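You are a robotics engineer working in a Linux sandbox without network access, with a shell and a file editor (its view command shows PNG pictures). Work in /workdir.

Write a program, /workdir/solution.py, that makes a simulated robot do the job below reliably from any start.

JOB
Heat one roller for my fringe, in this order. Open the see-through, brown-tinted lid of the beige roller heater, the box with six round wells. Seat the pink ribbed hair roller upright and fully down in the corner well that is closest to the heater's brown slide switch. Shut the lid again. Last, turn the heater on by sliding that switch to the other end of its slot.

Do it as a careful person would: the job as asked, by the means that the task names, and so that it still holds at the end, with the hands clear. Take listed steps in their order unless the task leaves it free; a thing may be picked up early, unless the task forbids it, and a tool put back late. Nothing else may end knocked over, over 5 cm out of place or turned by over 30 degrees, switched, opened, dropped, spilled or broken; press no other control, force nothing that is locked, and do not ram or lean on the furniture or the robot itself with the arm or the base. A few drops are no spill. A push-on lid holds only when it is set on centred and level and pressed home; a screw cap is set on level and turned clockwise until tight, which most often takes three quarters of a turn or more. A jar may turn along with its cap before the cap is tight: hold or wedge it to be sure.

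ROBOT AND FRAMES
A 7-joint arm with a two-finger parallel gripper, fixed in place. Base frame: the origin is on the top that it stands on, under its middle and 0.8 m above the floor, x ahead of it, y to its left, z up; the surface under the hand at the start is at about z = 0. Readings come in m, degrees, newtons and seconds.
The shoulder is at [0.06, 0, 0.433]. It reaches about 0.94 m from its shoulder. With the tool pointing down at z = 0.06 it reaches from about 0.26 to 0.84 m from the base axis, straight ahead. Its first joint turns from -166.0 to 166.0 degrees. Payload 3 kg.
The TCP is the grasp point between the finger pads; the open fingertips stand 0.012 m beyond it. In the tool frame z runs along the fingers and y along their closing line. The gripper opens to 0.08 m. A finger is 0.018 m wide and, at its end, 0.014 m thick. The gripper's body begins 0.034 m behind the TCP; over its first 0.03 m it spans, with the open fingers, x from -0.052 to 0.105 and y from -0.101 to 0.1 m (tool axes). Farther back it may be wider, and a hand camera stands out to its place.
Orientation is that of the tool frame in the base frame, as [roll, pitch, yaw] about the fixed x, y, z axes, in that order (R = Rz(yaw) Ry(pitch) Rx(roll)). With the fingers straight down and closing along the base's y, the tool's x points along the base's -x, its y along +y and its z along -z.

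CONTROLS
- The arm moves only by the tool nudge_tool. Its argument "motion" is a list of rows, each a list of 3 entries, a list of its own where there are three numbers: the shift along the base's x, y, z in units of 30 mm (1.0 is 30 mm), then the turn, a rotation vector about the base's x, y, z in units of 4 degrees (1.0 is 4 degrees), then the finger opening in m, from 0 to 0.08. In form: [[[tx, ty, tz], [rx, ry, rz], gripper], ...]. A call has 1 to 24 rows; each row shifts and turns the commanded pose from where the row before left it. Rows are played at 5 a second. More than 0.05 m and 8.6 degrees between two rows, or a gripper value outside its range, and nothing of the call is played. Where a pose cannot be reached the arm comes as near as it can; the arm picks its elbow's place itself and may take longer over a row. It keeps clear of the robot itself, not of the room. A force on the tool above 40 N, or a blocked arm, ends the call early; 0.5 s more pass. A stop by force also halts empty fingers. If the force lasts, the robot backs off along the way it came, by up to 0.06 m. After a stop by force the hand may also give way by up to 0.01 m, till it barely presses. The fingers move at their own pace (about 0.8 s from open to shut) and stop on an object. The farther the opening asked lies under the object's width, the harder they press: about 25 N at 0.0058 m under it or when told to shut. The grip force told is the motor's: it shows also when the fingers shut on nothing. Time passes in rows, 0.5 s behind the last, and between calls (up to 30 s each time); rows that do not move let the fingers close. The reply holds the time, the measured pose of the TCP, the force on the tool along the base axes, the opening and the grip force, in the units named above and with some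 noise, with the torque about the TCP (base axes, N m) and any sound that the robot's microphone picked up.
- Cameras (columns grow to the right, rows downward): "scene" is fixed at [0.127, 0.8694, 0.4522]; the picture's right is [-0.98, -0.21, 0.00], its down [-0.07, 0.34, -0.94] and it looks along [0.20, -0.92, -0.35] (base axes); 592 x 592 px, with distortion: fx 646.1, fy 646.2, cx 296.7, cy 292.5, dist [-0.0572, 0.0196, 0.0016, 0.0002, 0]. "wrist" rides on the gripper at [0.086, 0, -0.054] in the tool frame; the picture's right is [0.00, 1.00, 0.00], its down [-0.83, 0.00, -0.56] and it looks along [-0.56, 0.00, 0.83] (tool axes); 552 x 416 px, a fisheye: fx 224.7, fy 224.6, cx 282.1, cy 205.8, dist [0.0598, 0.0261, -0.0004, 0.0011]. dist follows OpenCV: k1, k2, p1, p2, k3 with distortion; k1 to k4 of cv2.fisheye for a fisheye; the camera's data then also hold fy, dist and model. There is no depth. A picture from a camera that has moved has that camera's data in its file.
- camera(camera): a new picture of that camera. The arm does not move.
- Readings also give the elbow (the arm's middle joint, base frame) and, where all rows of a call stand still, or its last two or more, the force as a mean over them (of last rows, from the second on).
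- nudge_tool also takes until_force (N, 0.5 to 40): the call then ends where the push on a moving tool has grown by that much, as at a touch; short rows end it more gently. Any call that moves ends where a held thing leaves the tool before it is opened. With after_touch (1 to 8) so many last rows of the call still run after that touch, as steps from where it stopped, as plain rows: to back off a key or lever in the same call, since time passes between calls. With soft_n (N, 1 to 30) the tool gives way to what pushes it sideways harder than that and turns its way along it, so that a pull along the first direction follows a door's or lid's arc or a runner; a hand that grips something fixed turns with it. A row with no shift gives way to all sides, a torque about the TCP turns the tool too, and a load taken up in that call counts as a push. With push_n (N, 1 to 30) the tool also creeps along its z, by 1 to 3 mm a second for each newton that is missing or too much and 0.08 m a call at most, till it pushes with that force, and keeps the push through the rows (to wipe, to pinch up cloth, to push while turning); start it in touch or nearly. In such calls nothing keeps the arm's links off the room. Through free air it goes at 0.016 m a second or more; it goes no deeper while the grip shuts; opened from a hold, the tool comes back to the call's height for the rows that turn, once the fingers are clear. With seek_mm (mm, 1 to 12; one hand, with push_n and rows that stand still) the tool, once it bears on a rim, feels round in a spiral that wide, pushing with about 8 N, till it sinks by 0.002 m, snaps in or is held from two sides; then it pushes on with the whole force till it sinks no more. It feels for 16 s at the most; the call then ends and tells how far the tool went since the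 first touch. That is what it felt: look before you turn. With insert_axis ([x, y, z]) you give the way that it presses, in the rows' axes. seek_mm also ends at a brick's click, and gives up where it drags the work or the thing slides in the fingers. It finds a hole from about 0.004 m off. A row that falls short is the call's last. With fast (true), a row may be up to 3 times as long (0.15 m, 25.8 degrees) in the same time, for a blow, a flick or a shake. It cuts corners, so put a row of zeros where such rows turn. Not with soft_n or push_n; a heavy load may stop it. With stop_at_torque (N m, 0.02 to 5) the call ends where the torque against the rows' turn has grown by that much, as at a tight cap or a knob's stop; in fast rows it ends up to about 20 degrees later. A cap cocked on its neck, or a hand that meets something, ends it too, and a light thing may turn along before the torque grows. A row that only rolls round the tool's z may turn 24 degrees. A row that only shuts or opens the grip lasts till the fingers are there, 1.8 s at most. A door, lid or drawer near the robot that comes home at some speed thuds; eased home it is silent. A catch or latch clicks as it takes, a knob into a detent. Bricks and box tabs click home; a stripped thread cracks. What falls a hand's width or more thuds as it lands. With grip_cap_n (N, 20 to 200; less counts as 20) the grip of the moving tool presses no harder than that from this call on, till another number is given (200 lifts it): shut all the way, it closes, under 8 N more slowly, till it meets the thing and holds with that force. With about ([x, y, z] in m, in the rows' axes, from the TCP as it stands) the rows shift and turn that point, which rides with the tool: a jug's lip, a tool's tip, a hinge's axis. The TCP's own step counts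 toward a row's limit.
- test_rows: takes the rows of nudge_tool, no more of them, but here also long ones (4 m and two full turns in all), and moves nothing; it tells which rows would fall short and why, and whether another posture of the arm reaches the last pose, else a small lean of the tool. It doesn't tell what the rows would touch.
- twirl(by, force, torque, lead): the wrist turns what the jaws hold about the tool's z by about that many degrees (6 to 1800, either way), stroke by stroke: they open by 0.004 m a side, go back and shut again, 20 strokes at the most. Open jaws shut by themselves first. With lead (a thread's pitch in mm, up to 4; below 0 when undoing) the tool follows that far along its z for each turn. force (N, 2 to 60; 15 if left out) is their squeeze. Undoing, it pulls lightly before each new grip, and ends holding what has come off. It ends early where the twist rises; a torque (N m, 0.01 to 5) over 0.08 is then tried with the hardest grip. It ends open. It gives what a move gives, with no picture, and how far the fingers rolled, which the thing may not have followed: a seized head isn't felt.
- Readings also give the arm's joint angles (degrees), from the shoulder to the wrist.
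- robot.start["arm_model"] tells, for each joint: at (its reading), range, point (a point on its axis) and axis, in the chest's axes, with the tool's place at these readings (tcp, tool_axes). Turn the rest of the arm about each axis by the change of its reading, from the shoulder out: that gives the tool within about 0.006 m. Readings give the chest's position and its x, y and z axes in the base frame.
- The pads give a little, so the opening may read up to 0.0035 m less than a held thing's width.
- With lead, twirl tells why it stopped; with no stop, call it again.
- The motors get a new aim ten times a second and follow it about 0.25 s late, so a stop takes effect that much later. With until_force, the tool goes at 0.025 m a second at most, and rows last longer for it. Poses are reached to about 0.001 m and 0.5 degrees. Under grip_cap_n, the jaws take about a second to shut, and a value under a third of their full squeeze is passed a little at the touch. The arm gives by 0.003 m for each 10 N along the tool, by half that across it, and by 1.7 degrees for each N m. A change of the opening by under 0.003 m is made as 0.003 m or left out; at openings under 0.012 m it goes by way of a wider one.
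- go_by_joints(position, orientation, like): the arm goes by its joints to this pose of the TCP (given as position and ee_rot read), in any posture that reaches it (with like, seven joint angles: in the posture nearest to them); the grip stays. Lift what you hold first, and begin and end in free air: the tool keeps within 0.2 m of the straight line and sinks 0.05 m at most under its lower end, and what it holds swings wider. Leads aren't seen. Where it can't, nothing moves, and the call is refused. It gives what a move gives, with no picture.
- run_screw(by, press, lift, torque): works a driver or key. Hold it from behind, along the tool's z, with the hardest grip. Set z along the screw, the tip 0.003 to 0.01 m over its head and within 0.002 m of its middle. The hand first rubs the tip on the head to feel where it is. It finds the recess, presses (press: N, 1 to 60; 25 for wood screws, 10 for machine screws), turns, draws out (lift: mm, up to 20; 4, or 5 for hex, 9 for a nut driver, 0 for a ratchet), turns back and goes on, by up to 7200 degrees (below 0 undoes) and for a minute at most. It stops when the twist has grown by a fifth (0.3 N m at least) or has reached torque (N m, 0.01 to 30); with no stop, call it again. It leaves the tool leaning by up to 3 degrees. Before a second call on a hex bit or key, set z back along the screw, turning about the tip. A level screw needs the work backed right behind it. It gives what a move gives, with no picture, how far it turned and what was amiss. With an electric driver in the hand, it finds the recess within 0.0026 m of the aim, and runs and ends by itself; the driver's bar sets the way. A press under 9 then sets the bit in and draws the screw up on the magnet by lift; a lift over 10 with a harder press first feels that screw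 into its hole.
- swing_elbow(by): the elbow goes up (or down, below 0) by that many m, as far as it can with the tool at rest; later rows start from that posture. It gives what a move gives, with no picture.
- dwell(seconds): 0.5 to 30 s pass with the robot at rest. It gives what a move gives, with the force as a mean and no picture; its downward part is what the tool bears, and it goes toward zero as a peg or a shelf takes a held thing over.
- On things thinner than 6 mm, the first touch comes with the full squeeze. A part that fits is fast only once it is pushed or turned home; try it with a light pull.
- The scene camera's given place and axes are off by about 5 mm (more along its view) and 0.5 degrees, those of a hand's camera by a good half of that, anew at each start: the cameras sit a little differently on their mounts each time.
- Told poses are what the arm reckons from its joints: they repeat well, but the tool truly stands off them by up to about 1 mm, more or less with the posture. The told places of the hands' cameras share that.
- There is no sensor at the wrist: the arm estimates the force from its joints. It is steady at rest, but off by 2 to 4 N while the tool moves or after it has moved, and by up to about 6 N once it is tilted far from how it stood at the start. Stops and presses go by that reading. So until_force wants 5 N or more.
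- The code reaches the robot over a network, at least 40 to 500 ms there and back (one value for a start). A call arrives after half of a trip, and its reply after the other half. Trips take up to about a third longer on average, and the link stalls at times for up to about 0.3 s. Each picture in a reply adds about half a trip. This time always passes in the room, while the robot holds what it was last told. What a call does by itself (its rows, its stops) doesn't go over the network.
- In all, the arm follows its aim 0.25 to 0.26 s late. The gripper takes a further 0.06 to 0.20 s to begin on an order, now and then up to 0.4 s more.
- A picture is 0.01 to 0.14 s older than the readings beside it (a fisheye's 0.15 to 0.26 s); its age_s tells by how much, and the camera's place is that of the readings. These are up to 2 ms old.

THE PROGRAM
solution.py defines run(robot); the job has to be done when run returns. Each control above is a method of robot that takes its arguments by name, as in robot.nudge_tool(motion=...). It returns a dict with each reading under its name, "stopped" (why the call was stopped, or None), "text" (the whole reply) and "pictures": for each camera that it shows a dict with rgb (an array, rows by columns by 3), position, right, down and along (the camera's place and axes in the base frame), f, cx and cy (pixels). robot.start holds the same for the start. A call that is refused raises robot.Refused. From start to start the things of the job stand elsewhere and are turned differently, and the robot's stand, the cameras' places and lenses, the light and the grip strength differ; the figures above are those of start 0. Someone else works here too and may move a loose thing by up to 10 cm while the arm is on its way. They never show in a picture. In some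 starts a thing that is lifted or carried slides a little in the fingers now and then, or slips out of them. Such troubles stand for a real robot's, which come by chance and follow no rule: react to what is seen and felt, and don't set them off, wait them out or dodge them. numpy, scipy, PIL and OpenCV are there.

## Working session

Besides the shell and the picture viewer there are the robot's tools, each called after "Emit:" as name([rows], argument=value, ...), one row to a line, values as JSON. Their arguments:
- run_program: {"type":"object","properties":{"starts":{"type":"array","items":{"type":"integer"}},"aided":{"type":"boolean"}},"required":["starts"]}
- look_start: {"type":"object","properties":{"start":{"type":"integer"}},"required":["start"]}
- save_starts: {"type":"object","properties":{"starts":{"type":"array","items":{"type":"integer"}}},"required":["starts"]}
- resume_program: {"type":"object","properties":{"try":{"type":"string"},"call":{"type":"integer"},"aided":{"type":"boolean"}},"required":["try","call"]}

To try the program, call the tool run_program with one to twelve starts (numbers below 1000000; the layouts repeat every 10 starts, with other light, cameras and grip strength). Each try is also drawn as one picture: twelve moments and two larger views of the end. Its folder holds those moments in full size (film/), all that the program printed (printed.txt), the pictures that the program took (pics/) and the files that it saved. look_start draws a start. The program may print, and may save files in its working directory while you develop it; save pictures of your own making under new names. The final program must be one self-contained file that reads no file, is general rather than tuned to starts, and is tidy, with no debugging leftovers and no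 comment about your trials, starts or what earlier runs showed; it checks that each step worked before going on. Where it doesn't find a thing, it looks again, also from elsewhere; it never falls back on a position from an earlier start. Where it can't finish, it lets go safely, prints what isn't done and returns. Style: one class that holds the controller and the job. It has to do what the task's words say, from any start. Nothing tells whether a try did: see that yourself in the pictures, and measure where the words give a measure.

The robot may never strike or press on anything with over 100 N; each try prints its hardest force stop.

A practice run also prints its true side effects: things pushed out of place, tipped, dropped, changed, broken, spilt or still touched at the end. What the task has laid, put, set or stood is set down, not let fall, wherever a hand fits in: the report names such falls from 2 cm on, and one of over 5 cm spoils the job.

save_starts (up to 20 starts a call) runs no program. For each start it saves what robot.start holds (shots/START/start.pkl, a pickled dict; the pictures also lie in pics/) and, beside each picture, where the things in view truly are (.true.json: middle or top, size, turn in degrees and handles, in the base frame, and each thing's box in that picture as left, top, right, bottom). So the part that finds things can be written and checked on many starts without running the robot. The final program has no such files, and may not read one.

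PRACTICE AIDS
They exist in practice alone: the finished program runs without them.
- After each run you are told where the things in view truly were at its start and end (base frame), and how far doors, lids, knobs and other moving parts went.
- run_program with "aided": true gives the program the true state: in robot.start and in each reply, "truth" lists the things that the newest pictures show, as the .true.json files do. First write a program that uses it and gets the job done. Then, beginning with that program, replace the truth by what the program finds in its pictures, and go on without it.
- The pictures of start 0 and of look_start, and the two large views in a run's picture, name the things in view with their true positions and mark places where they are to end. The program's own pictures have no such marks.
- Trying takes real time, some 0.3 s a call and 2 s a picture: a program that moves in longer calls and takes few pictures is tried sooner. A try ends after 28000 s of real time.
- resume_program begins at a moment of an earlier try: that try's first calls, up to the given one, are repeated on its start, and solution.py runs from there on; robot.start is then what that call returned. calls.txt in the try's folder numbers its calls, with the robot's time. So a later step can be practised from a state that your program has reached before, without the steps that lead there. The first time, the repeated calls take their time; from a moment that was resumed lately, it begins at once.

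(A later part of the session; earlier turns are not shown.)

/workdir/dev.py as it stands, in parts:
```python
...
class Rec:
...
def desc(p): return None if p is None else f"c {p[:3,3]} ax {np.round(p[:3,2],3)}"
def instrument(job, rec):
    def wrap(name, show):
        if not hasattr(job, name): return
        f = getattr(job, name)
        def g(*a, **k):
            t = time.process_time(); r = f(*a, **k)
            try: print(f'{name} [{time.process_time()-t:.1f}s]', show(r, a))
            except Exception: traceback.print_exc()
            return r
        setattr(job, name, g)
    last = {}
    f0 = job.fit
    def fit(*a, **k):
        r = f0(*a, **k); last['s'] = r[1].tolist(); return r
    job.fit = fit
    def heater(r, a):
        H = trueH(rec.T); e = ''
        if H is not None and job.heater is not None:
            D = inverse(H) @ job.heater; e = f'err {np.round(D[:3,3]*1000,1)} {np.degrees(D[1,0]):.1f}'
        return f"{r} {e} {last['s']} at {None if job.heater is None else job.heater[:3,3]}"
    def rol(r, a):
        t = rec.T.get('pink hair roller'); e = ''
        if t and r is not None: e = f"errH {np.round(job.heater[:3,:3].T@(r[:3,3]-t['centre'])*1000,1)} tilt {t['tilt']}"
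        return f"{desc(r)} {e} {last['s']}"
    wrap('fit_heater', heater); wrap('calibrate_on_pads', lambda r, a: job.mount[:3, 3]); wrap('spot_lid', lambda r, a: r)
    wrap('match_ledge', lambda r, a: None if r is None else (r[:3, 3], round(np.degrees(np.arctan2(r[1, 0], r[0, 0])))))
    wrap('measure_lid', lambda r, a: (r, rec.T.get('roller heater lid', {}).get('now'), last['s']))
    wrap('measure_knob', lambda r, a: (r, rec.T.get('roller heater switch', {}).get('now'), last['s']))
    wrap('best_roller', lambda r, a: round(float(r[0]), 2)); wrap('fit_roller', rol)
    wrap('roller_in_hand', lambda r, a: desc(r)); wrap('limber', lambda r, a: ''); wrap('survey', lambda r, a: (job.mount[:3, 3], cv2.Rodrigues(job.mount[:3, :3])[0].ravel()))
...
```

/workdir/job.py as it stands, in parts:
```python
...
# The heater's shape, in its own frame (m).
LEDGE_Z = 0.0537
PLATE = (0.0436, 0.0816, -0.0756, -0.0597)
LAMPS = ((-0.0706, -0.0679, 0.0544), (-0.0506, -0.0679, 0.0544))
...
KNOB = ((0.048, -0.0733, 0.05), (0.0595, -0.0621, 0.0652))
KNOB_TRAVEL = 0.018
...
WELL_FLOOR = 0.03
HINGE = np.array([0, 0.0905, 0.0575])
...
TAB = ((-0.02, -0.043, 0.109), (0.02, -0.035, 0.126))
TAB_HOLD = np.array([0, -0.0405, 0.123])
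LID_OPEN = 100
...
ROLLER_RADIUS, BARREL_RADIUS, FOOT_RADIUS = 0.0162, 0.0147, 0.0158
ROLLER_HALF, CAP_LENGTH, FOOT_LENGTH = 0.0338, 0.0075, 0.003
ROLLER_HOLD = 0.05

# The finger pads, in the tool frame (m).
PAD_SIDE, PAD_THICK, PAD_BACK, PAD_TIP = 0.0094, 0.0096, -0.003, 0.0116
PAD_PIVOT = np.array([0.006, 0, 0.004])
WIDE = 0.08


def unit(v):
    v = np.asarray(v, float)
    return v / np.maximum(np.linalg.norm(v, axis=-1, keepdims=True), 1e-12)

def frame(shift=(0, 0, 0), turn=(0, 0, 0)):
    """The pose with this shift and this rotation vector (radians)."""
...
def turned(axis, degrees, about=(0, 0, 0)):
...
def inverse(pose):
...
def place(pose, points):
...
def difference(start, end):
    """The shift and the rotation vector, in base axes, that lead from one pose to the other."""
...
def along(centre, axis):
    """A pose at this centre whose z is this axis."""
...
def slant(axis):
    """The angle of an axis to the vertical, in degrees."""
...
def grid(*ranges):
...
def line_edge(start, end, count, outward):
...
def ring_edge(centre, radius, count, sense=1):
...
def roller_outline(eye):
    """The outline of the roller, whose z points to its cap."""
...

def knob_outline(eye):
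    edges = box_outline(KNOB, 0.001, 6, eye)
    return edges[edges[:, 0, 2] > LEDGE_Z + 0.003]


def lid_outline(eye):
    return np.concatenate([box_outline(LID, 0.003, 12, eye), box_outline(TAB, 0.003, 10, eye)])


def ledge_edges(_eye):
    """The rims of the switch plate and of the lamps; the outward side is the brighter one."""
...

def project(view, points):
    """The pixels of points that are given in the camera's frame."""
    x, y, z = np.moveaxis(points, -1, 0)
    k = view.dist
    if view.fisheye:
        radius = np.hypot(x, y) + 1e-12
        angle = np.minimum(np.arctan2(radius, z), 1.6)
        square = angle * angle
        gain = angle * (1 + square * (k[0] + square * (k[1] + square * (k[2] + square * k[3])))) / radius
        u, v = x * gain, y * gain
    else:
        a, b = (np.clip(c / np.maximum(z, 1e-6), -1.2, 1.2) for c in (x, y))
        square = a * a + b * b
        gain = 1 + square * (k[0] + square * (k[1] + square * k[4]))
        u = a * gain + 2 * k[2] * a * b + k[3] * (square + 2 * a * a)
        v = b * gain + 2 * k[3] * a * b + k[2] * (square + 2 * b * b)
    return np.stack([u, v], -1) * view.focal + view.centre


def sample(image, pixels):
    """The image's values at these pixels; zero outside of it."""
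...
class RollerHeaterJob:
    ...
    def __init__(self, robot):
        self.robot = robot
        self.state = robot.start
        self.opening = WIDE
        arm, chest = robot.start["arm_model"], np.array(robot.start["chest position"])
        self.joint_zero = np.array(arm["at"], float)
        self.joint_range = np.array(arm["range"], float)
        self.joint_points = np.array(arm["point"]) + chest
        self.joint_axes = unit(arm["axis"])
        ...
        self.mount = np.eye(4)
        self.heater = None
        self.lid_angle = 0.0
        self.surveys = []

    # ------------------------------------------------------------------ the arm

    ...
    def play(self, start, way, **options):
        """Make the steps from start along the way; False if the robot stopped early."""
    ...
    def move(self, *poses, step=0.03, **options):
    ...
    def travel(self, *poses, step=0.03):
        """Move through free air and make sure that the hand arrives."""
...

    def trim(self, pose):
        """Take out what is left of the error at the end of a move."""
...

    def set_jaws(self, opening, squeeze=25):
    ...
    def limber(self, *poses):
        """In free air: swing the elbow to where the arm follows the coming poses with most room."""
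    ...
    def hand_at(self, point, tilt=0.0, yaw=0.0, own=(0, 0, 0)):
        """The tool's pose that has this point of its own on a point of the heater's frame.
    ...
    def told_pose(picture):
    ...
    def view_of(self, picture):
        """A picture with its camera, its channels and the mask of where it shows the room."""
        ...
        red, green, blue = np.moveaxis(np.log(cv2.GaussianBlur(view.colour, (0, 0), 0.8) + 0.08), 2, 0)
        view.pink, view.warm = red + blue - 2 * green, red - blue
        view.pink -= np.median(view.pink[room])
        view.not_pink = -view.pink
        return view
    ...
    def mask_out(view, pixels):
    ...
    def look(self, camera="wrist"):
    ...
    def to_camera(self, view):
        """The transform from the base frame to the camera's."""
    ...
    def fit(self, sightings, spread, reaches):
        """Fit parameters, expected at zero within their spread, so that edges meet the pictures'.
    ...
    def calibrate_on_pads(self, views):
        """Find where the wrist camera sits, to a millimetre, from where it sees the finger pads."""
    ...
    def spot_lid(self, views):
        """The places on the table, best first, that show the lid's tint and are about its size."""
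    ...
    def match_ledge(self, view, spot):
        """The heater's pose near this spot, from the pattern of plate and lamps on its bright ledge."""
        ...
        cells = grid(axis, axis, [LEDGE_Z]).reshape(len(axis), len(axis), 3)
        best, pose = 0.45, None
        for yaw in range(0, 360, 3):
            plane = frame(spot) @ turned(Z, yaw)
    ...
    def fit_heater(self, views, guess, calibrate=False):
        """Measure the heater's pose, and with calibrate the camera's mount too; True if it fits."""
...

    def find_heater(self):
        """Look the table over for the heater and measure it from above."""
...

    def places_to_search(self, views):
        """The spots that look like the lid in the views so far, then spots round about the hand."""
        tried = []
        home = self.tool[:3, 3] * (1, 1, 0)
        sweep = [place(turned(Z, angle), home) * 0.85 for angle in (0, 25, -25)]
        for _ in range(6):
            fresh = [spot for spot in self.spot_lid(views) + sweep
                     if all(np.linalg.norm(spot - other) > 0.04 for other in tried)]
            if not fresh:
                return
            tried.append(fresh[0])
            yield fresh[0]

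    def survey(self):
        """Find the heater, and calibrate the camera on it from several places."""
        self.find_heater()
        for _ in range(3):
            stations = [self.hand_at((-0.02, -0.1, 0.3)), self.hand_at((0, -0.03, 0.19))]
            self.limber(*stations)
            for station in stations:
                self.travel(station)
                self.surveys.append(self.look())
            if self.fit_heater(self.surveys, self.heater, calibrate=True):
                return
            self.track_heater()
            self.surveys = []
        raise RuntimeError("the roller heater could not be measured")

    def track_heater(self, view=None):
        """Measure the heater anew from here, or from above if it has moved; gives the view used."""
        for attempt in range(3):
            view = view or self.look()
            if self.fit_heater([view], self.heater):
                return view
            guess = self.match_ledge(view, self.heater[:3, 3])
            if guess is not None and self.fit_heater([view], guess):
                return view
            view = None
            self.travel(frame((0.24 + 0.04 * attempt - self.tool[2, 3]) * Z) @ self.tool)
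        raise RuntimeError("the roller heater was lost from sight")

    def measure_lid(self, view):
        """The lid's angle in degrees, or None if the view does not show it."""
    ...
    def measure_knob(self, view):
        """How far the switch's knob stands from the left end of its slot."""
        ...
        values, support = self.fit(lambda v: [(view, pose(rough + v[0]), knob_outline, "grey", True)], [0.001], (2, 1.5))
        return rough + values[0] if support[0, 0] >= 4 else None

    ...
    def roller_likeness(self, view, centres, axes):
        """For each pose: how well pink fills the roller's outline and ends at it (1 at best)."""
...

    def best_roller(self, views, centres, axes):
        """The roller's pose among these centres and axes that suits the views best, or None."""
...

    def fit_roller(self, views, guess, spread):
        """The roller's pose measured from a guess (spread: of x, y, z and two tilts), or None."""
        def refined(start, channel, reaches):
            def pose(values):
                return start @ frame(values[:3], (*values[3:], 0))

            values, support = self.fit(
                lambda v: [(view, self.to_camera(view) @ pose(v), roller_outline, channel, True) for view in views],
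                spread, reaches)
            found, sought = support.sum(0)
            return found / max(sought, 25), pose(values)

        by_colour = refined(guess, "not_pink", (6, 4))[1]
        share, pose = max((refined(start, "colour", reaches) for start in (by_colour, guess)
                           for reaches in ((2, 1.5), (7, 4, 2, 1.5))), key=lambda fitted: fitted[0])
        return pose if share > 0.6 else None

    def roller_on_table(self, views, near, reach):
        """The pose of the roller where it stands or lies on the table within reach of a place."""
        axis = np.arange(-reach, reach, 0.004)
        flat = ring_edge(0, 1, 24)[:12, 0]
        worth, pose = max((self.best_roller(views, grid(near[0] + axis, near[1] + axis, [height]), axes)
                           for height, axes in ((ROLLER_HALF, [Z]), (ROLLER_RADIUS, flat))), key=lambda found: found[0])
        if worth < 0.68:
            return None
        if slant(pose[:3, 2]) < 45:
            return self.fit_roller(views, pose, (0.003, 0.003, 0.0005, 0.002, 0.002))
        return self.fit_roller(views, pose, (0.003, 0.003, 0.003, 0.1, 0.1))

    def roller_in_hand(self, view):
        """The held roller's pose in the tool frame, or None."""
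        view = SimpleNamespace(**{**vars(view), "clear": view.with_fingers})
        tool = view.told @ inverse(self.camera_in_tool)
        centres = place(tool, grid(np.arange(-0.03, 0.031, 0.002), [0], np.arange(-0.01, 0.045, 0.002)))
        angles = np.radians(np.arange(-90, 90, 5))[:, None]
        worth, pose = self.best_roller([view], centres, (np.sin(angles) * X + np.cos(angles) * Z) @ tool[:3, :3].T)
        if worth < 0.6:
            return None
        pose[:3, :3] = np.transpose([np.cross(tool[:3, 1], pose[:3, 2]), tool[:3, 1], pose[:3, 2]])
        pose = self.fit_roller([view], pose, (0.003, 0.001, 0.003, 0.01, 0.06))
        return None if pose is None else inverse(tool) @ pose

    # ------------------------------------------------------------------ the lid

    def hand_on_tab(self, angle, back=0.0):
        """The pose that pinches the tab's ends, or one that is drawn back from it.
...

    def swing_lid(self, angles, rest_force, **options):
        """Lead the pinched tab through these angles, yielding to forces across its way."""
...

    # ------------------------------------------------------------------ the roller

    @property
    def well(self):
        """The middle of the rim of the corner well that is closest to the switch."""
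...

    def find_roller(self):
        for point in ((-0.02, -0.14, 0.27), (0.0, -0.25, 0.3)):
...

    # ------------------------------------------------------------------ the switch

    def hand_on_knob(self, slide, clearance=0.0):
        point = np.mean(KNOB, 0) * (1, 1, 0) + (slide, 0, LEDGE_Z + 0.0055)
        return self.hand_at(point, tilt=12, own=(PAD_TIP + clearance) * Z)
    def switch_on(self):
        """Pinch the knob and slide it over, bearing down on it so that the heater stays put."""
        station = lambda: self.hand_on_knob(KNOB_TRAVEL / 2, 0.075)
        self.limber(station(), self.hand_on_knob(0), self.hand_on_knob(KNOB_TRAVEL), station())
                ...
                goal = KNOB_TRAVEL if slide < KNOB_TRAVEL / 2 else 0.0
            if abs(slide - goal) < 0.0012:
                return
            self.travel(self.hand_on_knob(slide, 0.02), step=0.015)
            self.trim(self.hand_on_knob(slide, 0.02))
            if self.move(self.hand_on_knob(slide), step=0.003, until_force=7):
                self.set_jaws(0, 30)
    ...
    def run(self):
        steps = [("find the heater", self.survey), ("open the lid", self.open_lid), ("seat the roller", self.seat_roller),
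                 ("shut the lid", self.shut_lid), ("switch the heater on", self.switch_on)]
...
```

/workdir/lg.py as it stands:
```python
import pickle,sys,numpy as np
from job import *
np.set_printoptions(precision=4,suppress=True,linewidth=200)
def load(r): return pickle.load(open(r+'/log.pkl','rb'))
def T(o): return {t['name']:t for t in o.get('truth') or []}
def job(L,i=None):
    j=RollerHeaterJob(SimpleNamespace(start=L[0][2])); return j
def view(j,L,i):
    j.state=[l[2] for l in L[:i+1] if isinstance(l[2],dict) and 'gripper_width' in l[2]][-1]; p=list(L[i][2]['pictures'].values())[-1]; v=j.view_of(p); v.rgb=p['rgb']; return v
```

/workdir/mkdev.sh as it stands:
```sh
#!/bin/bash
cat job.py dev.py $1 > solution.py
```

View /workdir/v/k.png

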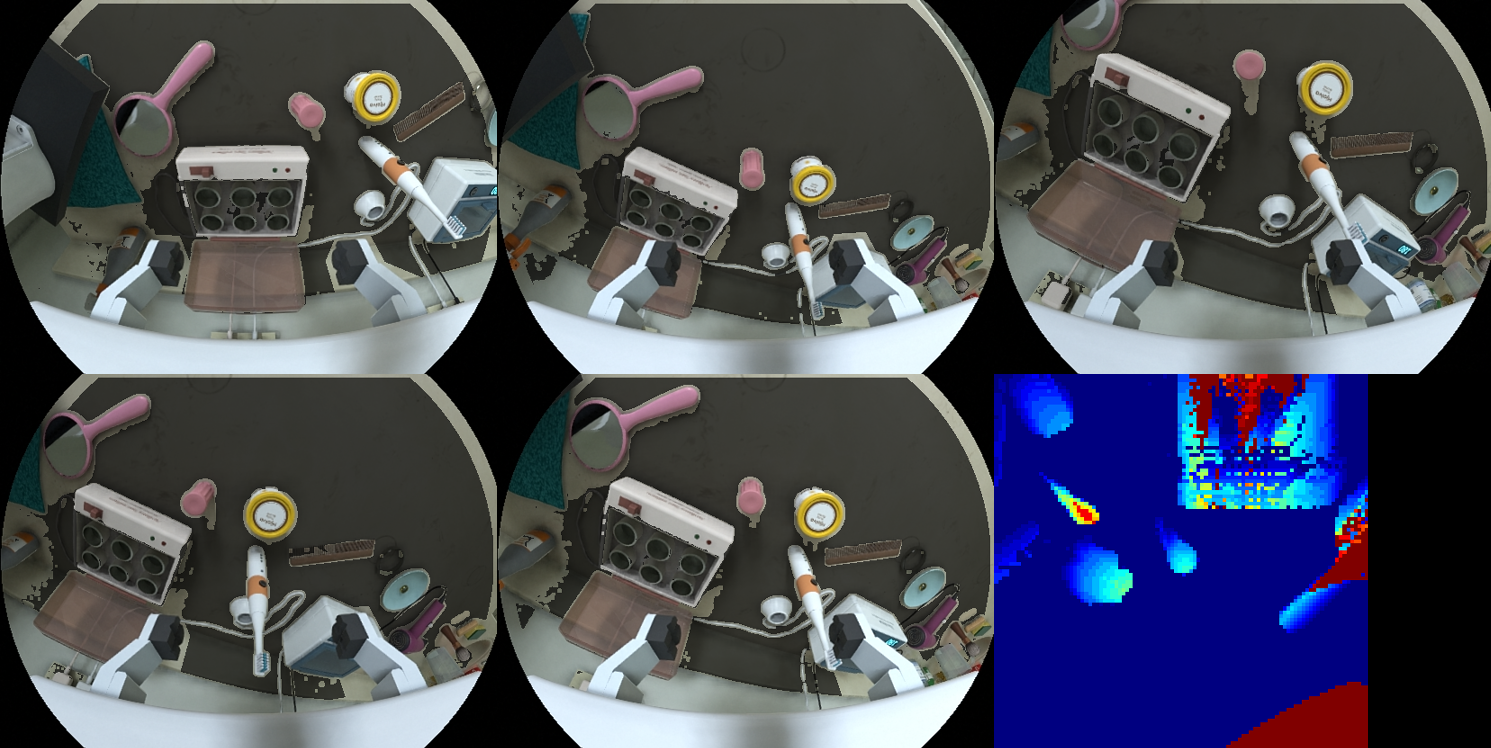

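```bash
cd /workdir && cp job.py job_v1.py && python - <<'E'
s=open('job.py').read()
def rep(a,b,n=1):
    global s
    assert s.count(a)>=1,(a,s.count(a))
    s=s.replace(a,b)
def cut(a,b,new):
    global s
    i=s.index(a); k=s.index(b,i); s=s[:i]+new+s[k:]

rep("LEDGE_Z = 0.0537\n","BODY = ((-0.105, -0.0875, 0.0), (0.105, 0.0875, 0.056))\nLEDGE_Z, LEDGE_BACK = 0.0537, -0.049\n")
rep("ROLLER_HOLD = 0.05\n","ROLLER_HOLD = 0.0162\n")
rep("WIDE = 0.08\n","WIDE = 0.08\n\n# The height of the TCP at which the hand passes over all that stands on the table (m).\nCRUISE = 0.275\nMAP_CELL, MAP_CORNER, MAP_CELLS = 0.006, np.array([-0.51, -0.6]), 150\n")
cut("def knob_outline","def lid_outline",'''def knob_outline(eye):
    """The sides of the knob's top, where they are seen against the bright ledge."""
    (left, front, _), (right, back, top) = KNOB
    edges = np.concatenate([line_edge((x, front + 0.001, top - 0.001), (x, back - 0.001, top - 0.001), 8, outward)
                            for x, outward in ((left, -X), (right, X))])
    behind = edges[:, 0, 1] + (edges[:, 0, 1] - eye[1]) * (top - LEDGE_Z) / (eye[2] - top)
    return edges[(behind > PLATE[3] + 0.0005) & (behind < LEDGE_BACK)]


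''')
rep("def project(view, points):",'''def hand_underside(opening):
    """Points on the side of the hand that faces the work, in the tool frame."""
    def block(xs, ys, z):
        return grid(np.arange(xs[0], xs[1] + 0.001, 0.01), np.arange(ys[0], ys[1] + 0.001, 0.01), [z])

    fingers = [grid((-0.01, 0, 0.01), side * (opening / 2 + np.array(widths)), [z]) for side in (-1, 1)
               for widths, z in (((0.002, 0.008, 0.014), PAD_TIP), ((0.022, 0.03), -0.016))]
    body = [block((-0.025, 0.025), (-0.105, 0.105), -0.036), block((-0.052, -0.032), (-0.03, 0.03), -0.042)]
    camera = [block((0.035, 0.065), (-0.01, 0.01), -0.06), block((0.075, 0.105), (-0.015, 0.015), -0.034)]
    wrist = [ring_edge(z * Z, 0.055, 24)[:, 0] for z in (-0.12, -0.16, -0.2)]
    return np.concatenate(fingers + body + camera + wrist)


def project(view, points):''')
rep("        self.surveys = []\n\n    # ---","        self.table_views = []\n        self.heights = None\n        self.taken_at = None\n\n    # ---")
rep('''        view.pink, view.warm = red + blue - 2 * green, red - blue
''','''        view.shade, view.warm, view.pink = (red + green + blue) / 3, red - blue, red + blue - 2 * green
''')

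# ---- heater
cut("    def find_heater(self):","    def track_heater(",'''    def places_to_search(self, views):
        """The spots that look like the lid in the views so far, then those that the scene camera faces."""
        camera = self.told_pose(self.robot.start["pictures"]["scene"])
        faced = camera[:3, 3] - camera[:3, 2] * (camera[2, 3] - 0.1) / camera[2, 2]
        others = [(faced - back * unit(camera[:3, 2] * (1, 1, 0))) * (1, 1, 0) for back in (0.1, 0.2)]
        tried = []
        for _ in range(6):
            fresh = [spot for spot in self.spot_lid(views) + others
                     if all(np.linalg.norm(spot - other) > 0.04 for other in tried)]
            if fresh:
                tried.append(fresh[0])
                yield fresh[0]

    def find_heater(self):
        """Look the table over for the heater, and calibrate the camera on it from several places."""
        self.heater = None
        start = self.robot.start["pictures"]
        self.calibrate_on_pads([self.view_of(start["wrist"])])
        views = [self.view_of(picture) for picture in start.values()]
        for spot in self.places_to_search(views):
            above = frame(spot + 0.33 * Z) @ turned(Y, 180)
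            self.limber(above)
            self.move(above)
            views.append(self.look())
            self.calibrate_on_pads([view for view in views if view.fisheye][-2:])
            guess = self.match_ledge(views[-1], spot)
            if guess is not None and self.fit_heater(views[-1:], guess) and self.survey(views[-1]):
                return
            self.heater = None
            self.rise(0.33)
        raise RuntimeError("the roller heater was not found")

    def survey(self, first):
        """Look at the heater from two more places; True if all views agree on it."""
        views = [first]
        stations = [((-0.02, -0.1, 0.3), False), ((0, -0.03, 0.19), True)]
        self.limber(*(self.hand_at(point) for point, _ in stations))
        for point, calibrate in stations:
            self.travel(self.hand_at(point))
            views.append(self.look())
            if not self.fit_heater(views[-1:], self.heater):
                guess = self.match_ledge(views[-1], self.heater[:3, 3])
                if guess is None or not self.fit_heater(views[-1:], guess):
                    return False
                return self.survey(views[-1])
        return self.fit_heater(views, self.heater, calibrate=True)

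''')
rep('''        stations = [((-0.02, -0.1, 0.3), False), ((0, -0.03, 0.19), True)]
        self.limber(*(self.hand_at(point) for point, _ in stations))
        for point, calibrate in stations:
            self.travel(self.hand_at(point))
            views.append(self.look())
            if not self.fit_heater(views[-1:], self.heater):
                guess = self.match_ledge(views[-1], self.heater[:3, 3])
                if guess is None or not self.fit_heater(views[-1:], guess):
                    return False
                return self.survey(views[-1])
''','''        points = ((-0.02, -0.1, 0.3), (0, -0.03, 0.19))
        self.limber(*map(self.hand_at, points))
        for point in points:
            self.travel(self.hand_at(point))
            views.append(self.look())
            if not self.fit_heater(views[-1:], self.heater):
                return False
''')
rep('''            if guess is not None and self.fit_heater(views[-1:], guess) and self.survey(views[-1]):
                return
            self.heater = None
            self.rise(0.33)
''','''            if guess is not None and self.fit_heater(views[-1:], guess):
                if self.survey(views[-1]):
                    return
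                self.heater = None
                self.rise(0.33)
                views = [self.look("scene"), self.look()]
''')
rep('''        self.heater = None
        start = self.robot.start["pictures"]
        self.calibrate_on_pads([self.view_of(start["wrist"])])
        views = [self.view_of(picture) for picture in start.values()]
''','''        self.calibrate_on_pads([self.view_of(self.robot.start["pictures"]["wrist"])])
        views = [self.view_of(picture) for picture in self.robot.start["pictures"].values()]
''')
rep('''                views = [self.look("scene"), self.look()]''','''                views[:] = self.look("scene"), self.look()''')
rep("        best, pose = 0.45, None\n","        best, pose = 0.55, None\n")
rep('''            self.travel(frame((0.24 + 0.04 * attempt - self.tool[2, 3]) * Z) @ self.tool)
''','''            self.rise(CRUISE)
            self.travel(self.hand_at((0, -0.04 * (1 + attempt), CRUISE)))
''')
rep('''    def trim(self, pose):''','''    def rise(self, height):
        """Go straight up, unless the TCP is that high already."""
        if self.tool[2, 3] < height - 0.005:
            self.travel(frame((height - self.tool[2, 3]) * Z) @ self.tool)

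    def trim(self, pose):''')
rep('''        return rough + values[0] if support[0, 0] >= 4 else None''','''        return rough + values[0] if support[0, 0] >= 6 else None''')

# ---- roller perception
cut("    def best_roller(self","    # ------------------------------------------------------------------ the lid",'''    def fit_roller(self, views, guess, spread):
        """The roller's pose measured from a guess (spread: of x, y, z and two tilts), and how well it fits."""
        def shown(eye):
            edges = roller_outline(eye)
            points = place(inverse(self.heater) @ guess, edges[:, 0])
            return edges[np.any(np.abs(points[:, :2]) > BODY[1][:2], 1) | (points[:, 2] > LEDGE_Z + 0.003)]

        def refined(start, channel, reaches):
            def pose(values):
                return start @ frame(values[:3], (*values[3:], 0))

            values, support = self.fit(
                lambda v: [(view, self.to_camera(view) @ pose(v), shown, channel, True) for view in views], spread, reaches)
            found, sought = support.sum(0)
            return pose(values), found / max(sought, 25)

        by_colour = refined(guess, "not_pink", (6, 4))[0]
        return max((refined(start, "colour", reaches) for start in (guess, by_colour)
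                    for reaches in ((2, 1.5), (7, 4, 2, 1.5))), key=lambda fitted: fitted[1])

    def fit_either_way(self, views, guess, spread):
        """The roller's pose, or None; unless it stands, the outline tells which end is its cap."""
        ways = [guess] + [guess @ turned(X, 180)] * bool(slant(guess[:3, 2]) > 50)
        pose, share = max((self.fit_roller(views, way, spread) for way in ways), key=lambda fitted: fitted[1])
        return pose if share > 0.58 else None

    def locate_roller(self, views, near):
        """The pose of the roller, wherever it stands or lies about a place, from several views."""
        axis = np.arange(-0.35, 0.35, 0.005)
        centres = grid(near[0] + axis, near[1] + axis, np.arange(0.0165, 0.1, 0.0058))
        depths = []
        for view in views:
            points = place(self.to_camera(view), centres)
            core = cv2.distanceTransform(np.uint8((view.pink > 0.27) & (view.clear > 0)), cv2.DIST_L2, 3)
            depths.append(sample(core, project(view, points)) * np.linalg.norm(points, axis=1) / view.focal[0])
        votes = np.clip(np.array(depths) / ROLLER_RADIUS - 0.4, 0, 0.6).sum(0)
        axes = np.concatenate([[Z]] + [np.cos(tilt) * Z + ring_edge(0, np.sin(tilt), count)[:kept, 0] for tilt, count, kept
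                                       in zip(np.radians((22, 45, 68, 90)), (8, 12, 18, 24), (8, 12, 18, 12))])
        for _ in range(3):
            if votes.max() < 0.5:
                return None
            about = np.flatnonzero(np.linalg.norm(centres - centres[np.argmax(votes)], axis=1) < 0.045)
            best = about[np.argsort(-votes[about])[:250]]
            votes[about] = 0
            tried = np.repeat(centres[best], len(axes), 0), np.tile(axes, (len(best), 1))
            likeness = np.array([np.prod(self.roller_likeness(view, *tried), 0) for view in views])
            best = np.argmax(np.clip(likeness - 0.3, 0, 1).sum(0))
            clear = [view for view, like in zip(views, likeness[:, best]) if like > 0.5]
            if len(clear) > 1:
                pose = self.fit_either_way(clear, along(tried[0][best], tried[1][best]), LOOSE)
                if pose is not None:
                    return pose
        return None

    def roller_in_hand(self, view, last=None):
        """The held roller's pose in the tool frame, or None; last is where it was seen before."""
        view = SimpleNamespace(**{**vars(view), "clear": view.with_fingers})
        tool = view.told @ inverse(self.camera_in_tool)
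        spread = (0.003, 0.001, 0.003, 0.01, 0.06)
        if last is not None:
            pose, share = self.fit_roller([view], tool @ last, np.multiply(spread, 0.15))
            if share > 0.7:
                return inverse(tool) @ pose
        angles = np.radians(np.arange(-90, 90, 4))[:, None]
        axes = np.sin(angles) * X + np.cos(angles) * Z
        centres = grid(np.arange(-0.03, 0.031, 0.002), [0], np.arange(-0.004, 0.045, 0.002))
        centres, axes = place(tool, np.repeat(centres, len(axes), 0)), np.tile(axes, (len(centres), 1)) @ tool[:3, :3].T
        likeness = np.prod(self.roller_likeness(view, centres, axes), 0)
        best = np.argmax(likeness)
        if likeness[best] < 0.55:
            return None
        pose = along(centres[best], axes[best])
        pose[:3, :2] = np.transpose([np.cross(tool[:3, 1], pose[:3, 2]), tool[:3, 1]])
        pose = self.fit_either_way([view], pose, spread)
        return None if pose is None else inverse(tool) @ pose

    def map_heights(self, roller):
        """How high things may stand, in the heater's frame: up to where some view sees bare table behind."""
        axis = np.arange(MAP_CELLS) * MAP_CELL
        cells = grid(MAP_CORNER[0] + axis, MAP_CORNER[1] + axis, [0])
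        bare = []
        for view in self.table_views[-10:]:
            tones = np.dstack([view.shade, view.warm, view.pink])
            pixels = self.pixels(view, place(self.heater, cells[cells[:, 1] < BODY[0][1]]))
            tones -= np.median(sample(tones, pixels)[sample(view.clear, pixels) > 0.99], 0)
            like = np.all((tones > (-0.7, -0.08, -0.08)) & (tones < (0.3, 0.08, 0.08)), 2)
            bare.append((view, cv2.erode(view.clear * like, np.ones((3, 3)))))
        heights, solid = np.zeros(len(cells)), np.arange(len(cells))
        for height in np.arange(0.005, 0.25, 0.01):
            points = place(self.heater, cells[solid] + height * Z)
            solid = solid[np.max([sample(mask, self.pixels(view, points)) for view, mask in bare], 0) < 0.5]
            heights[solid] = height
        own = place(inverse(self.heater) @ roller, np.outer(np.linspace(-0.025, 0.025, 6), Z))
        heights[np.linalg.norm(cells[:, None, :2] - own[:, :2], axis=2).min(1) < 0.032] = 0
        x, y = np.abs(cells[:, 0]), cells[:, 1]
        heights[(x < BODY[1][0] + 0.03) & (y > BODY[0][1] - 0.02) & (y < HINGE[1])] = 0
        heights[(x < BODY[1][0]) & (y > BODY[0][1])] = BODY[1][2]
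        heights[np.linalg.norm(cells[:, :2] - np.mean(KNOB, 0)[:2], axis=1) < 0.009] = KNOB[1][2]
        heights[(x < BODY[1][0]) & (y > HINGE[1] - 0.005)] = 0.2
        self.heights = cv2.dilate(np.float32(heights).reshape(MAP_CELLS, MAP_CELLS), np.ones((3, 3)))

    def crowding(self, hand, opening):
        """How deep the hand at this pose dips into the height map, summed over its underside (m)."""
        points = place(inverse(self.heater) @ hand, hand_underside(opening))
        heights = sample(self.heights, (points[:, 1::-1] - MAP_CORNER[::-1]) / MAP_CELL)
        return np.clip(heights - points[:, 2], 0, 0.06).sum()

''')
rep("MAP_CELL, MAP_CORNER","\n# The grid of the height map in the heater's frame, and how loosely a free roller's pose is guessed.\nLOOSE = (0.003, 0.003, 0.003, 0.1, 0.1)\nMAP_CELL, MAP_CORNER")

# ---- lid
cut("    def swing_lid(self","    # ------------------------------------------------------------------ the roller\n",'''    def swing_lid(self, angles, rest_force, step=2.5, **options):
        """Lead the pinched tab through these angles, yielding to forces across its way.

        While the lid is steep the hand bears on it a little, so that the heater does not slide.
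        """
        for start, end in zip(angles, angles[1:]):
            spoke = self.heater[:3, :3] @ unit(place(turned(X, -start, HINGE), TAB_HOLD) - HINGE)
            sideways = self.heater[:3, 0]
            strain = self.force - rest_force - 6 * spoke * (35 < (start + end) / 2 < 92)
            give = 0.0002 * (strain @ spoke) * spoke + 0.00012 * (strain @ sideways) * sideways
            shares = np.linspace(0, 1, int(np.ceil(abs(end - start) / step)) + 1)
            way = [frame(give * share) @ self.hand_on_tab(start + (end - start) * share) for share in shares]
            if not self.play(way[0], way[1:], **options) or abs(self.width - 2 * TAB[1][0]) > 0.005:
                return False
        return True

    def lid_station(self):
        """The pose from which the heater and its lid are measured."""
        return self.hand_on_tab(self.lid_angle, 0.04) if self.lid_angle < 15 else self.hand_at((0, 0.06, 0.255))

    def look_at_lid(self):
        for _ in range(3):
            station = self.lid_station()
            self.rise(station[2, 3] - 0.03)
            self.travel(station)
            angle = self.measure_lid(self.track_heater())
            if angle is not None:
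                self.lid_angle = min(angle, LID_OPEN)
                return
            self.lid_angle = LID_OPEN if self.lid_angle < 15 else 0.0
            self.rise(CRUISE)
        raise RuntimeError("the lid could not be measured")

    def move_lid(self, goal):
        """Take the lid by its tab, swing it to the goal angle and let go of it."""
        start = self.lid_angle if self.lid_angle > 1.5 else 0
        hold = self.hand_on_tab(start)
        self.travel(self.hand_on_tab(start, 0.05), self.hand_on_tab(start, 0.024), step=0.015)
        self.move(hold, step=0.003, until_force=8)
        if np.linalg.norm(difference(self.tool, hold)[0]) < 0.004:
            if not self.state["stopped"]:
                self.trim(hold)
            rest_force = self.force
            self.set_jaws(0)
            if abs(self.width - 2 * TAB[1][0]) < 0.004:
                marks = [a for a in (6, 18, 30, 41, 52, 63, 74, 85, 93) if min(start, goal) + 2 < a < max(start, goal) - 2]
                marks = [start] + marks[::1 if goal > start else -1]
                if self.swing_lid(marks, rest_force):
                    self.swing_lid([marks[-1], goal - 1.5], rest_force, step=0.5, until_force=12)
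                offset = place(inverse(self.heater), place(self.tool, PAD_PIVOT)) - HINGE
                rest = TAB_HOLD - HINGE
                self.lid_angle = max(0.0, np.degrees(np.arctan2(offset[1], offset[2]) - np.arctan2(rest[1], rest[2])))
        self.set_jaws(0.062)
        back = self.hand_on_tab(self.lid_angle, 0.04) @ inverse(self.hand_on_tab(self.lid_angle))
        self.travel(back @ self.tool, step=0.01)

    def set_lid(self, goal, tolerance):
        """Swing the lid until it is seen to stand at the goal angle."""
        self.opening = 0.062
        for attempt in range(4):
            self.look_at_lid()
            if abs(self.lid_angle - goal) < tolerance:
                return
            if attempt < 3:
                arc = [self.hand_on_tab(angle) for angle in np.linspace(self.lid_angle, goal, 8)]
                self.limber(self.hand_on_tab(self.lid_angle, 0.05), *arc, self.hand_on_tab(goal, 0.04))
                self.move_lid(goal)
        raise RuntimeError(f"the lid stays at {self.lid_angle:.0f} degrees")

    def open_lid(self):
        self.set_lid(LID_OPEN, 15)

    def shut_lid(self):
        self.set_lid(0, 0.8)

''')

# ---- roller
cut("    def find_roller(self):","    # ------------------------------------------------------------------ the switch",'''    def in_heater(self, pose):
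        return place(inverse(self.heater), pose[:3, 3])

    def scan(self, near):
        """Views of the table from four sides of a place in the heater's frame, taken from over all things."""
        self.opening = WIDE
        self.rise(CRUISE)
        stations = []
        for x, y in ((0, 0.09), (0.1, 0), (0, -0.08), (-0.1, 0)):
            station = self.hand_at((near[0] + x, min(near[1] + y, 0.06), CRUISE))
            distance = np.linalg.norm(station[:2, 3])
            station[:2, 3] *= np.clip(distance, 0.38, 0.72) / distance
            stations.append(station)
        self.limber(*stations)
        views = []
        for station in stations:
            self.move(station)
            views.append(self.look())
        self.table_views += views
        return views

    def find_roller(self, near):
        """The roller's pose, measured from round about it; the search begins near a place."""
        places = [near, (-0.08, -0.18), (0.05, -0.02), (0.08, -0.28), (-0.24, -0.3), (-0.22, -0.04), (-0.1, -0.42), near]
        while places:
            near = places.pop(0)
            middle = place(self.heater, (*near[:2], 0))
            views = self.scan(near)
            roller = self.locate_roller(views, middle)
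            if roller is None:
                roller = self.locate_roller([self.look(), self.look("scene")] + views[1:3], middle)
            elif np.linalg.norm(self.in_heater(roller)[:2] - near[:2]) < 0.07 or not places:
                self.map_heights(roller)
                return roller
            if roller is not None and places:
                places = [self.in_heater(roller)] + places[:-1]
        raise RuntimeError("the roller was not found")

    def is_seated(self, roller):
        offset = self.in_heater(roller) - (*self.well[:2], WELL_FLOOR + ROLLER_HALF)
        return np.linalg.norm(offset[:2]) < 0.008 and abs(offset[2]) < 0.004 and slant(roller[:3, 2]) < 12

    def grips(self, roller):
        """The ways to take the roller: the tool's pose and what speaks against it.

        A roller that lies is taken by a leaning hand, which can stand it up; where there is
        no room for that, it is taken from above, to be laid down elsewhere.
        """
        pose = inverse(self.heater) @ roller
        centre, axis = pose[:3, 3], pose[:3, 2]
        hold = centre + ROLLER_HOLD * axis
        tilt = np.degrees(np.arccos(axis[2]))
        if tilt < 15:
            return [(self.hand_at(hold, yaw=yaw), abs(yaw) / 2000) for yaw in range(-60, 121, 15)]
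        yaw = np.degrees(np.arctan2(-axis[0], axis[1]))
        yaws = [(angle + 90) % 360 - 90 for angle in (yaw, yaw + 180)]
        ways = [(self.hand_at(centre + 0.004 * Z, yaw=angle), 0.3) for angle in yaws]
        if tilt < 105:
            leaning = self.hand_at(hold, tilt=min(0, 45 - tilt), yaw=yaws[0], own=(0.003, 0, 0.002))
            ways.append((leaning, 0.0 if abs(yaws[0] - 30) < 100 else 0.6))
        return ways

    def way_down(self, hand):
        """The poses by which the hand comes down on a grip from over all things."""
        plumb = self.hand_at(self.in_heater(hand), yaw=self.yaw_of(hand))
        top = frame((CRUISE - hand[2, 3]) * Z)
        return [top @ plumb @ turned(Z, turn) for turn in self.half_turns(hand)] + [top @ hand, frame(0.055 * Z) @ hand]

    def yaw_of(self, hand):
        """The hand's yaw in the heater's frame, in the range that the wrist covers."""
        across = self.heater[:3, :3].T @ hand[:3, 1]
        return (np.degrees(np.arctan2(-across[1], -across[0])) + 90) % 360 - 90

    def half_turns(self, hand):
        """Turns back from the hand's yaw that lead from the present yaw to it the right way round."""
        return np.linspace(self.yaw_of(hand) - self.yaw_of(self.tool), 0, 3)[1:-1]

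    def pick_roller(self, roller):
        """Take hold of the roller and lift it; gives its pose in the hand, or None."""
        options = [(self.crowding(hand, opening) + against + (0.06 - opening), index, opening)
                   for index, (hand, against) in enumerate(self.grips(roller)) for opening in (0.046, 0.06)]
        _, index, self.opening = min(options)
        hand = self.grips(roller)[index][0]
        way = self.way_down(hand)
        self.limber(*way, hand)
        self.travel(*way)
        seen, share = self.fit_roller([self.look()], roller, (0.002, 0.002, 0.002, 0.03, 0.03))
        if share < 0.58 or np.linalg.norm(seen[:3, 3] - roller[:3, 3]) > 0.008:
            return None
        hand = frame(seen[:3, 3] - roller[:3, 3]) @ hand
        self.trim(frame(0.055 * Z) @ hand)
        self.feel_down(hand, 0.004)
        if self.tool[2, 3] > hand[2, 3] + 0.005:
            return None
        self.trim(hand)
        self.set_jaws(0, 40)
        self.taken_at = self.tool
        if self.holding and self.carry(frame(0.015 * Z) @ self.tool, step=0.005):
            held = self.roller_in_hand(self.look())
            if held is not None:
                return held
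        self.let_go()
        return None

    @property
    def holding(self):
        return self.opening == 0 and abs(self.width - 2 * ROLLER_RADIUS) < 0.006

    def carry(self, *poses, step=0.02):
        """Move with the roller; False if it has left the fingers."""
        for _ in range(3):
            self.move(*poses, step=step)
            if not self.holding or (self.state["stopped"] and self.dropped()):
                return False
            if np.linalg.norm(difference(self.tool, poses[-1])[0]) < 0.004:
                return True
            poses = poses[-1:]
        raise RuntimeError("the roller could not be carried to its place")

    def dropped(self):
        self.set_jaws(0, 40)
        return not self.holding

    def feel_down(self, goal, step):
        """Go down to the goal, or until something bears the hand."""
        for _ in range(4):
            height = self.tool[2, 3]
            if self.move(goal, step=step, until_force=7) or height - self.tool[2, 3] < 0.0015:
                return

    def let_go(self):
        """Open the fingers; a held roller is first set down where it was taken."""
        if self.holding and self.taken_at is not None:
            over = frame(max(0.0, self.tool[2, 3] - self.taken_at[2, 3]) * Z) @ self.taken_at
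            self.move(over, step=0.02)
            self.feel_down(self.taken_at, 0.004)
        self.release()

    def release(self):
        self.set_jaws(min(WIDE, max(self.width, 2 * ROLLER_RADIUS) + 0.016))
        self.taken_at = None
        self.move(frame(0.045 * Z) @ self.tool, step=0.01)

    @staticmethod
    def lean_of(held):
        """How far the held roller's foot points from the fingers' direction toward the camera (degrees)."""
        return np.degrees(np.arctan2(-held[0, 2], -held[2, 2]))

    def hand_for_roller(self, held, foot, yaw=0.0):
        """The tool's pose that has the held roller upright with its foot at a point of the heater's frame."""
        return self.hand_at(foot, tilt=self.lean_of(held), yaw=yaw, own=place(held, -ROLLER_HALF * Z))

    def lay_down(self, held):
        """Lay the held roller where a leaning hand has room to take it."""
        def lying(x, y, yaw):
            return self.heater @ frame((x, y, ROLLER_RADIUS)) @ turned(Z, yaw) @ turned(X, -90)

        def worth(spot):
            hand = self.grips(lying(*spot))[-1][0]
            ground = place(lying(*spot), grid((-0.04, 0, 0.04), [0], (-0.04, 0, 0.04)))
            cells = (place(inverse(self.heater), ground)[:, 1::-1] - MAP_CORNER[::-1]) / MAP_CELL
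            reach = abs(np.linalg.norm(hand[:2, 3]) - 0.52)
            return self.crowding(hand, WIDE) + 20 * sample(self.heights, cells).sum() + 0.3 * reach + abs(spot[2] - 30) / 2000

        spot = min(grid(np.arange(-0.24, 0.1, 0.02), np.arange(-0.38, -0.15, 0.02), (0, 30, 60)), key=worth)
        lean = self.lean_of(held)
        hand = self.hand_at((*spot[:2], ROLLER_RADIUS - 0.003), tilt=lean - 90 * np.sign(lean),
                            yaw=spot[2] + 180 * (lean < 0), own=held[:3, 3])
        lifted = frame((0.13 - self.tool[2, 3]) * Z) @ self.tool
        over = frame((0.13 - hand[2, 3]) * Z) @ hand
        way = [lifted, frame(over[:3, 3] - lifted[:3, 3]) @ lifted]
        way += [over @ turned(Z, turn) for turn in self.half_turns(hand)] + [over, frame(0.012 * Z) @ hand]
        if self.carry(way[0]):
            self.limber(*way[1:], hand)
            if all(self.carry(pose) for pose in way[1:]):
                self.feel_down(hand, 0.002)
        self.release()
        return spot[:2]

    def bring_to_well(self, held):
        """Carry the roller low over the table to the heater's front, stand it up and bring it over its well."""
        foot = self.in_heater(self.tool @ held @ frame(-ROLLER_HALF * Z))
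        height = BODY[1][2] + 0.03
        lifted = frame(max(0.0, height - foot[2]) * Z) @ self.tool
        front = np.array([np.clip(foot[0], -0.03, self.well[0]), min(max(foot[1], -0.16), self.well[1]), height])
        shifted = frame(self.heater[:3, :3] @ (front - foot) * (1, 1, 0)) @ lifted
        yaw = self.yaw_of(self.tool)
        way = [shifted, self.hand_for_roller(held, front + 0.01 * Z, yaw / 2), self.hand_for_roller(held, front),
               self.hand_for_roller(held, (*self.well[:2], height))]
        if not self.carry(lifted):
            return False
        self.limber(*way, self.hand_for_roller(held, (*self.well[:2], WELL_FLOOR)))
        return all(self.carry(pose) for pose in way)

    def aim_at_well(self, held, height):
        """Measure the roller in the hand and the heater, and set the foot at a height over the well."""
        view = self.look()
        held = self.roller_in_hand(view, held)
        if held is None:
            return None
        rims = np.concatenate([ring_edge(end * (ROLLER_HALF + 0.002) * Z, ROLLER_RADIUS + 0.002, 16) for end in (-1, 1)])
        self.mask_out(view, self.pixels(view, place(self.tool @ held, rims[:, 0])))
        self.track_heater(view)
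        goal = self.hand_for_roller(held, self.well + height * Z)
        if not self.carry(frame(max(0.0, self.tool[2, 3] - goal[2, 3]) * Z) @ goal, goal, step=0.008):
            return None
        self.trim(goal)
        return held

    def insert_roller(self, held):
        """Lower the roller into its well, and let go of it only once it is well inside."""
        for offset in ((0, 0), (0, 0), (0, 0.002), (0, -0.002), (0.002, 0), (-0.002, 0)):
            for height in (0.014, 0.006):
                held = self.aim_at_well(held, height)
                if held is None:
                    return
            foot = np.add(self.well[:2], offset)
            self.trim(self.hand_for_roller(held, (*foot, self.well[2] + 0.006)))
            self.feel_down(self.hand_for_roller(held, (*foot, WELL_FLOOR - 0.004)), 0.002)
            if not self.holding or self.in_heater(self.tool @ held @ frame(-ROLLER_HALF * Z))[2] < WELL_FLOOR + 0.011:
                self.release()
                return
            if not self.carry(frame(0.02 * Z) @ self.tool, step=0.008):
                return

    def seen_seated(self):
        """Look from above whether the roller stands on its well's floor."""
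        self.rise(0.15)
        views = []
        for x in (0.06, -0.01):
            self.travel(self.hand_at((x, -0.035, 0.17)))
            views.append(self.look())
        self.track_heater(views[-1])
        pose, share = self.fit_roller(views, self.heater @ frame((*self.well[:2], WELL_FLOOR + ROLLER_HALF)), LOOSE)
        return share > 0.58 and self.is_seated(pose)

    def seat_roller(self):
        near = (-0.1, -0.19)
        for _ in range(9):
            roller = self.find_roller(near)
            if self.is_seated(roller):
                return
            near = self.in_heater(roller)
            held = self.pick_roller(roller)
            if held is None:
                continue
            if not -20 < self.lean_of(held) < 58:
                near = self.lay_down(held)
                continue
            if self.bring_to_well(held):
                self.insert_roller(held)
            near = self.in_heater(self.tool)
            if self.holding:
                self.rise(0.145)
                near = self.in_heater(self.taken_at)
                self.let_go()
            elif np.linalg.norm(near[:2] - self.well[:2]) < 0.06 and self.seen_seated():
                return
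        raise RuntimeError("the roller could not be seated")

''')
# ---- switch, job
rep("(slide, 0, LEDGE_Z + 0.0055)","(slide, 0, BODY[1][2] + 0.0052)")
rep("self.hand_on_knob(KNOB_TRAVEL / 2, 0.075)","self.hand_on_knob(KNOB_TRAVEL / 2, 0.07)")
rep("            if abs(slide - goal) < 0.0012:","            if abs(slide - goal) < 0.001:")
rep("            self.travel(self.hand_on_knob(slide, 0.02), step=0.015)","            slide = np.clip(slide, 0, KNOB_TRAVEL)\n            self.travel(self.hand_on_knob(slide, 0.02), step=0.015)")
rep("self.hand_on_knob(slide), step=0.003,","self.hand_on_knob(slide), step=0.002,")
rep('("find the heater", self.survey)','("find the heater", self.find_heater)')
open('job.py','w').write(s)

d=open('dev.py').read()
d=d.replace("wrap('best_roller', lambda r, a: round(float(r[0]), 2)); wrap('fit_roller', rol)","wrap('fit_roller', lambda r, a: (rol(r[0], a), round(float(r[1]), 2))); wrap('map_heights', lambda r, a: ''); wrap('locate_roller', lambda r, a: desc(r)); wrap('seen_seated', lambda r, a: r); wrap('lay_down', lambda r, a: r); wrap('pick_roller', lambda r, a: desc(r))")
d=d.replace("""return f"{desc(r)} {e} {last['s']}\"""","""return f"{desc(r)} {e}\"""")
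open('dev.py','w').write(d)
E
./mkdev.sh; cat > t5.py <<'E'
from lg import *
import time
L=load('runs/007_start1'); j=job(L); j.mount=frame((-0.0022,-0.0009,0.005),(-0.0012,0.0011,0.0053)); j.heater=frame((0.4155,0.1912,0))@turned(Z,-135)
V=[view(j,L,i) for i in (36,40,42,44)]
t=time.time(); r=j.locate_roller(V,np.array([0.37,0.36,0])); print(r[:3,2:].T,time.time()-t)
j.table_views=V; t=time.time(); j.map_heights(r); print(time.time()-t)
print([(round(j.yaw_of(h)),round(j.crowding(h,0.06),3)) for h,a in j.grips(r)])
t=time.time(); r=j.locate_roller([view(j,L,38),V[0]],np.array([0.37,0.36,0])); print(r is None or r[:3,2:].T,time.time()-t)
last=None
for i in (57,59,61,64,68):
    t=time.time(); v=view(j,L,i); a=j.roller_in_hand(v); b=j.roller_in_hand(v,last); last=b; print(i,*[None if p is None else (place(p,-ROLLER_HALF*Z),round(j.lean_of(p),1)) for p in (a,b)],time.time()-t)
V=[view(j,L,i) for i in (71,73)]
p,sh=j.fit_roller(V,j.heater@frame((*j.well[:2],WELL_FLOOR+ROLLER_HALF)),LOOSE); print(j.in_heater(p),p[:3,2],sh,j.is_seated(p))
r=j.locate_roller(V,np.array([0.37,0.16,0])); print(r is None or (j.in_heater(r),r[:3,2]))
for i in (101,111,119):
    v=view(j,L,i); j.fit_heater([v],j.heater); print(j.measure_knob(v))
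E
python t5.py
```

```text
[[-0.0018 -0.002   1.    ]
 [ 0.3708  0.3682  0.0327]] 1.067983627319336
0.15576648712158203
[(-60, np.float64(0.334)), (-45, np.float64(0.008)), (-30, np.float64(0.0)), (-15, np.float64(0.0)), (0, np.float64(0.129)), (15, np.float64(0.4)), (30, np.float64(0.382)), (45, np.float64(0.135)), (60, np.float64(0.0)), (75, np.float64(0.0)), (90, np.float64(0.0)), (105, np.float64(0.0)), (120, np.float64(0.0))]
[[ 0.0353 -0.0207  0.9992]
 [ 0.3758  0.3697  0.02  ]] 0.6372096538543701
57 (array([-0.0015,  0.0002,  0.0513]), np.float64(-2.3)) (array([-0.0015,  0.0002,  0.0513]), np.float64(-2.3)) 1.072793960571289
59 (array([0.0007, 0.0001, 0.051 ]), np.float64(-0.2)) (array([0.0007, 0.0001, 0.0511]), np.float64(-0.2)) 0.6805679798126221
61 (array([ 0.0008, -0.    ,  0.051 ]), np.float64(0.1)) (array([0.0008, 0.    , 0.051 ]), np.float64(-0.0)) 0.8311009407043457
64 (array([ 0.0007, -0.    ,  0.051 ]), np.float64(-0.0)) (array([0.0008, 0.    , 0.051 ]), np.float64(-0.0)) 0.6463065147399902
68 None (array([0.0002, 0.    , 0.0512]), np.float64(-0.1)) 0.7808711528778076
[ 0.0601 -0.0131  0.0634] [-0.0163  0.0122  0.9998] 0.9868421052631579 True
(array([ 0.0602, -0.0128,  0.0633]), array([-0.0185,  0.0206,  0.9996]))
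-0.00017234057720421953
0.01794581281183636
0.01796180273061807
```

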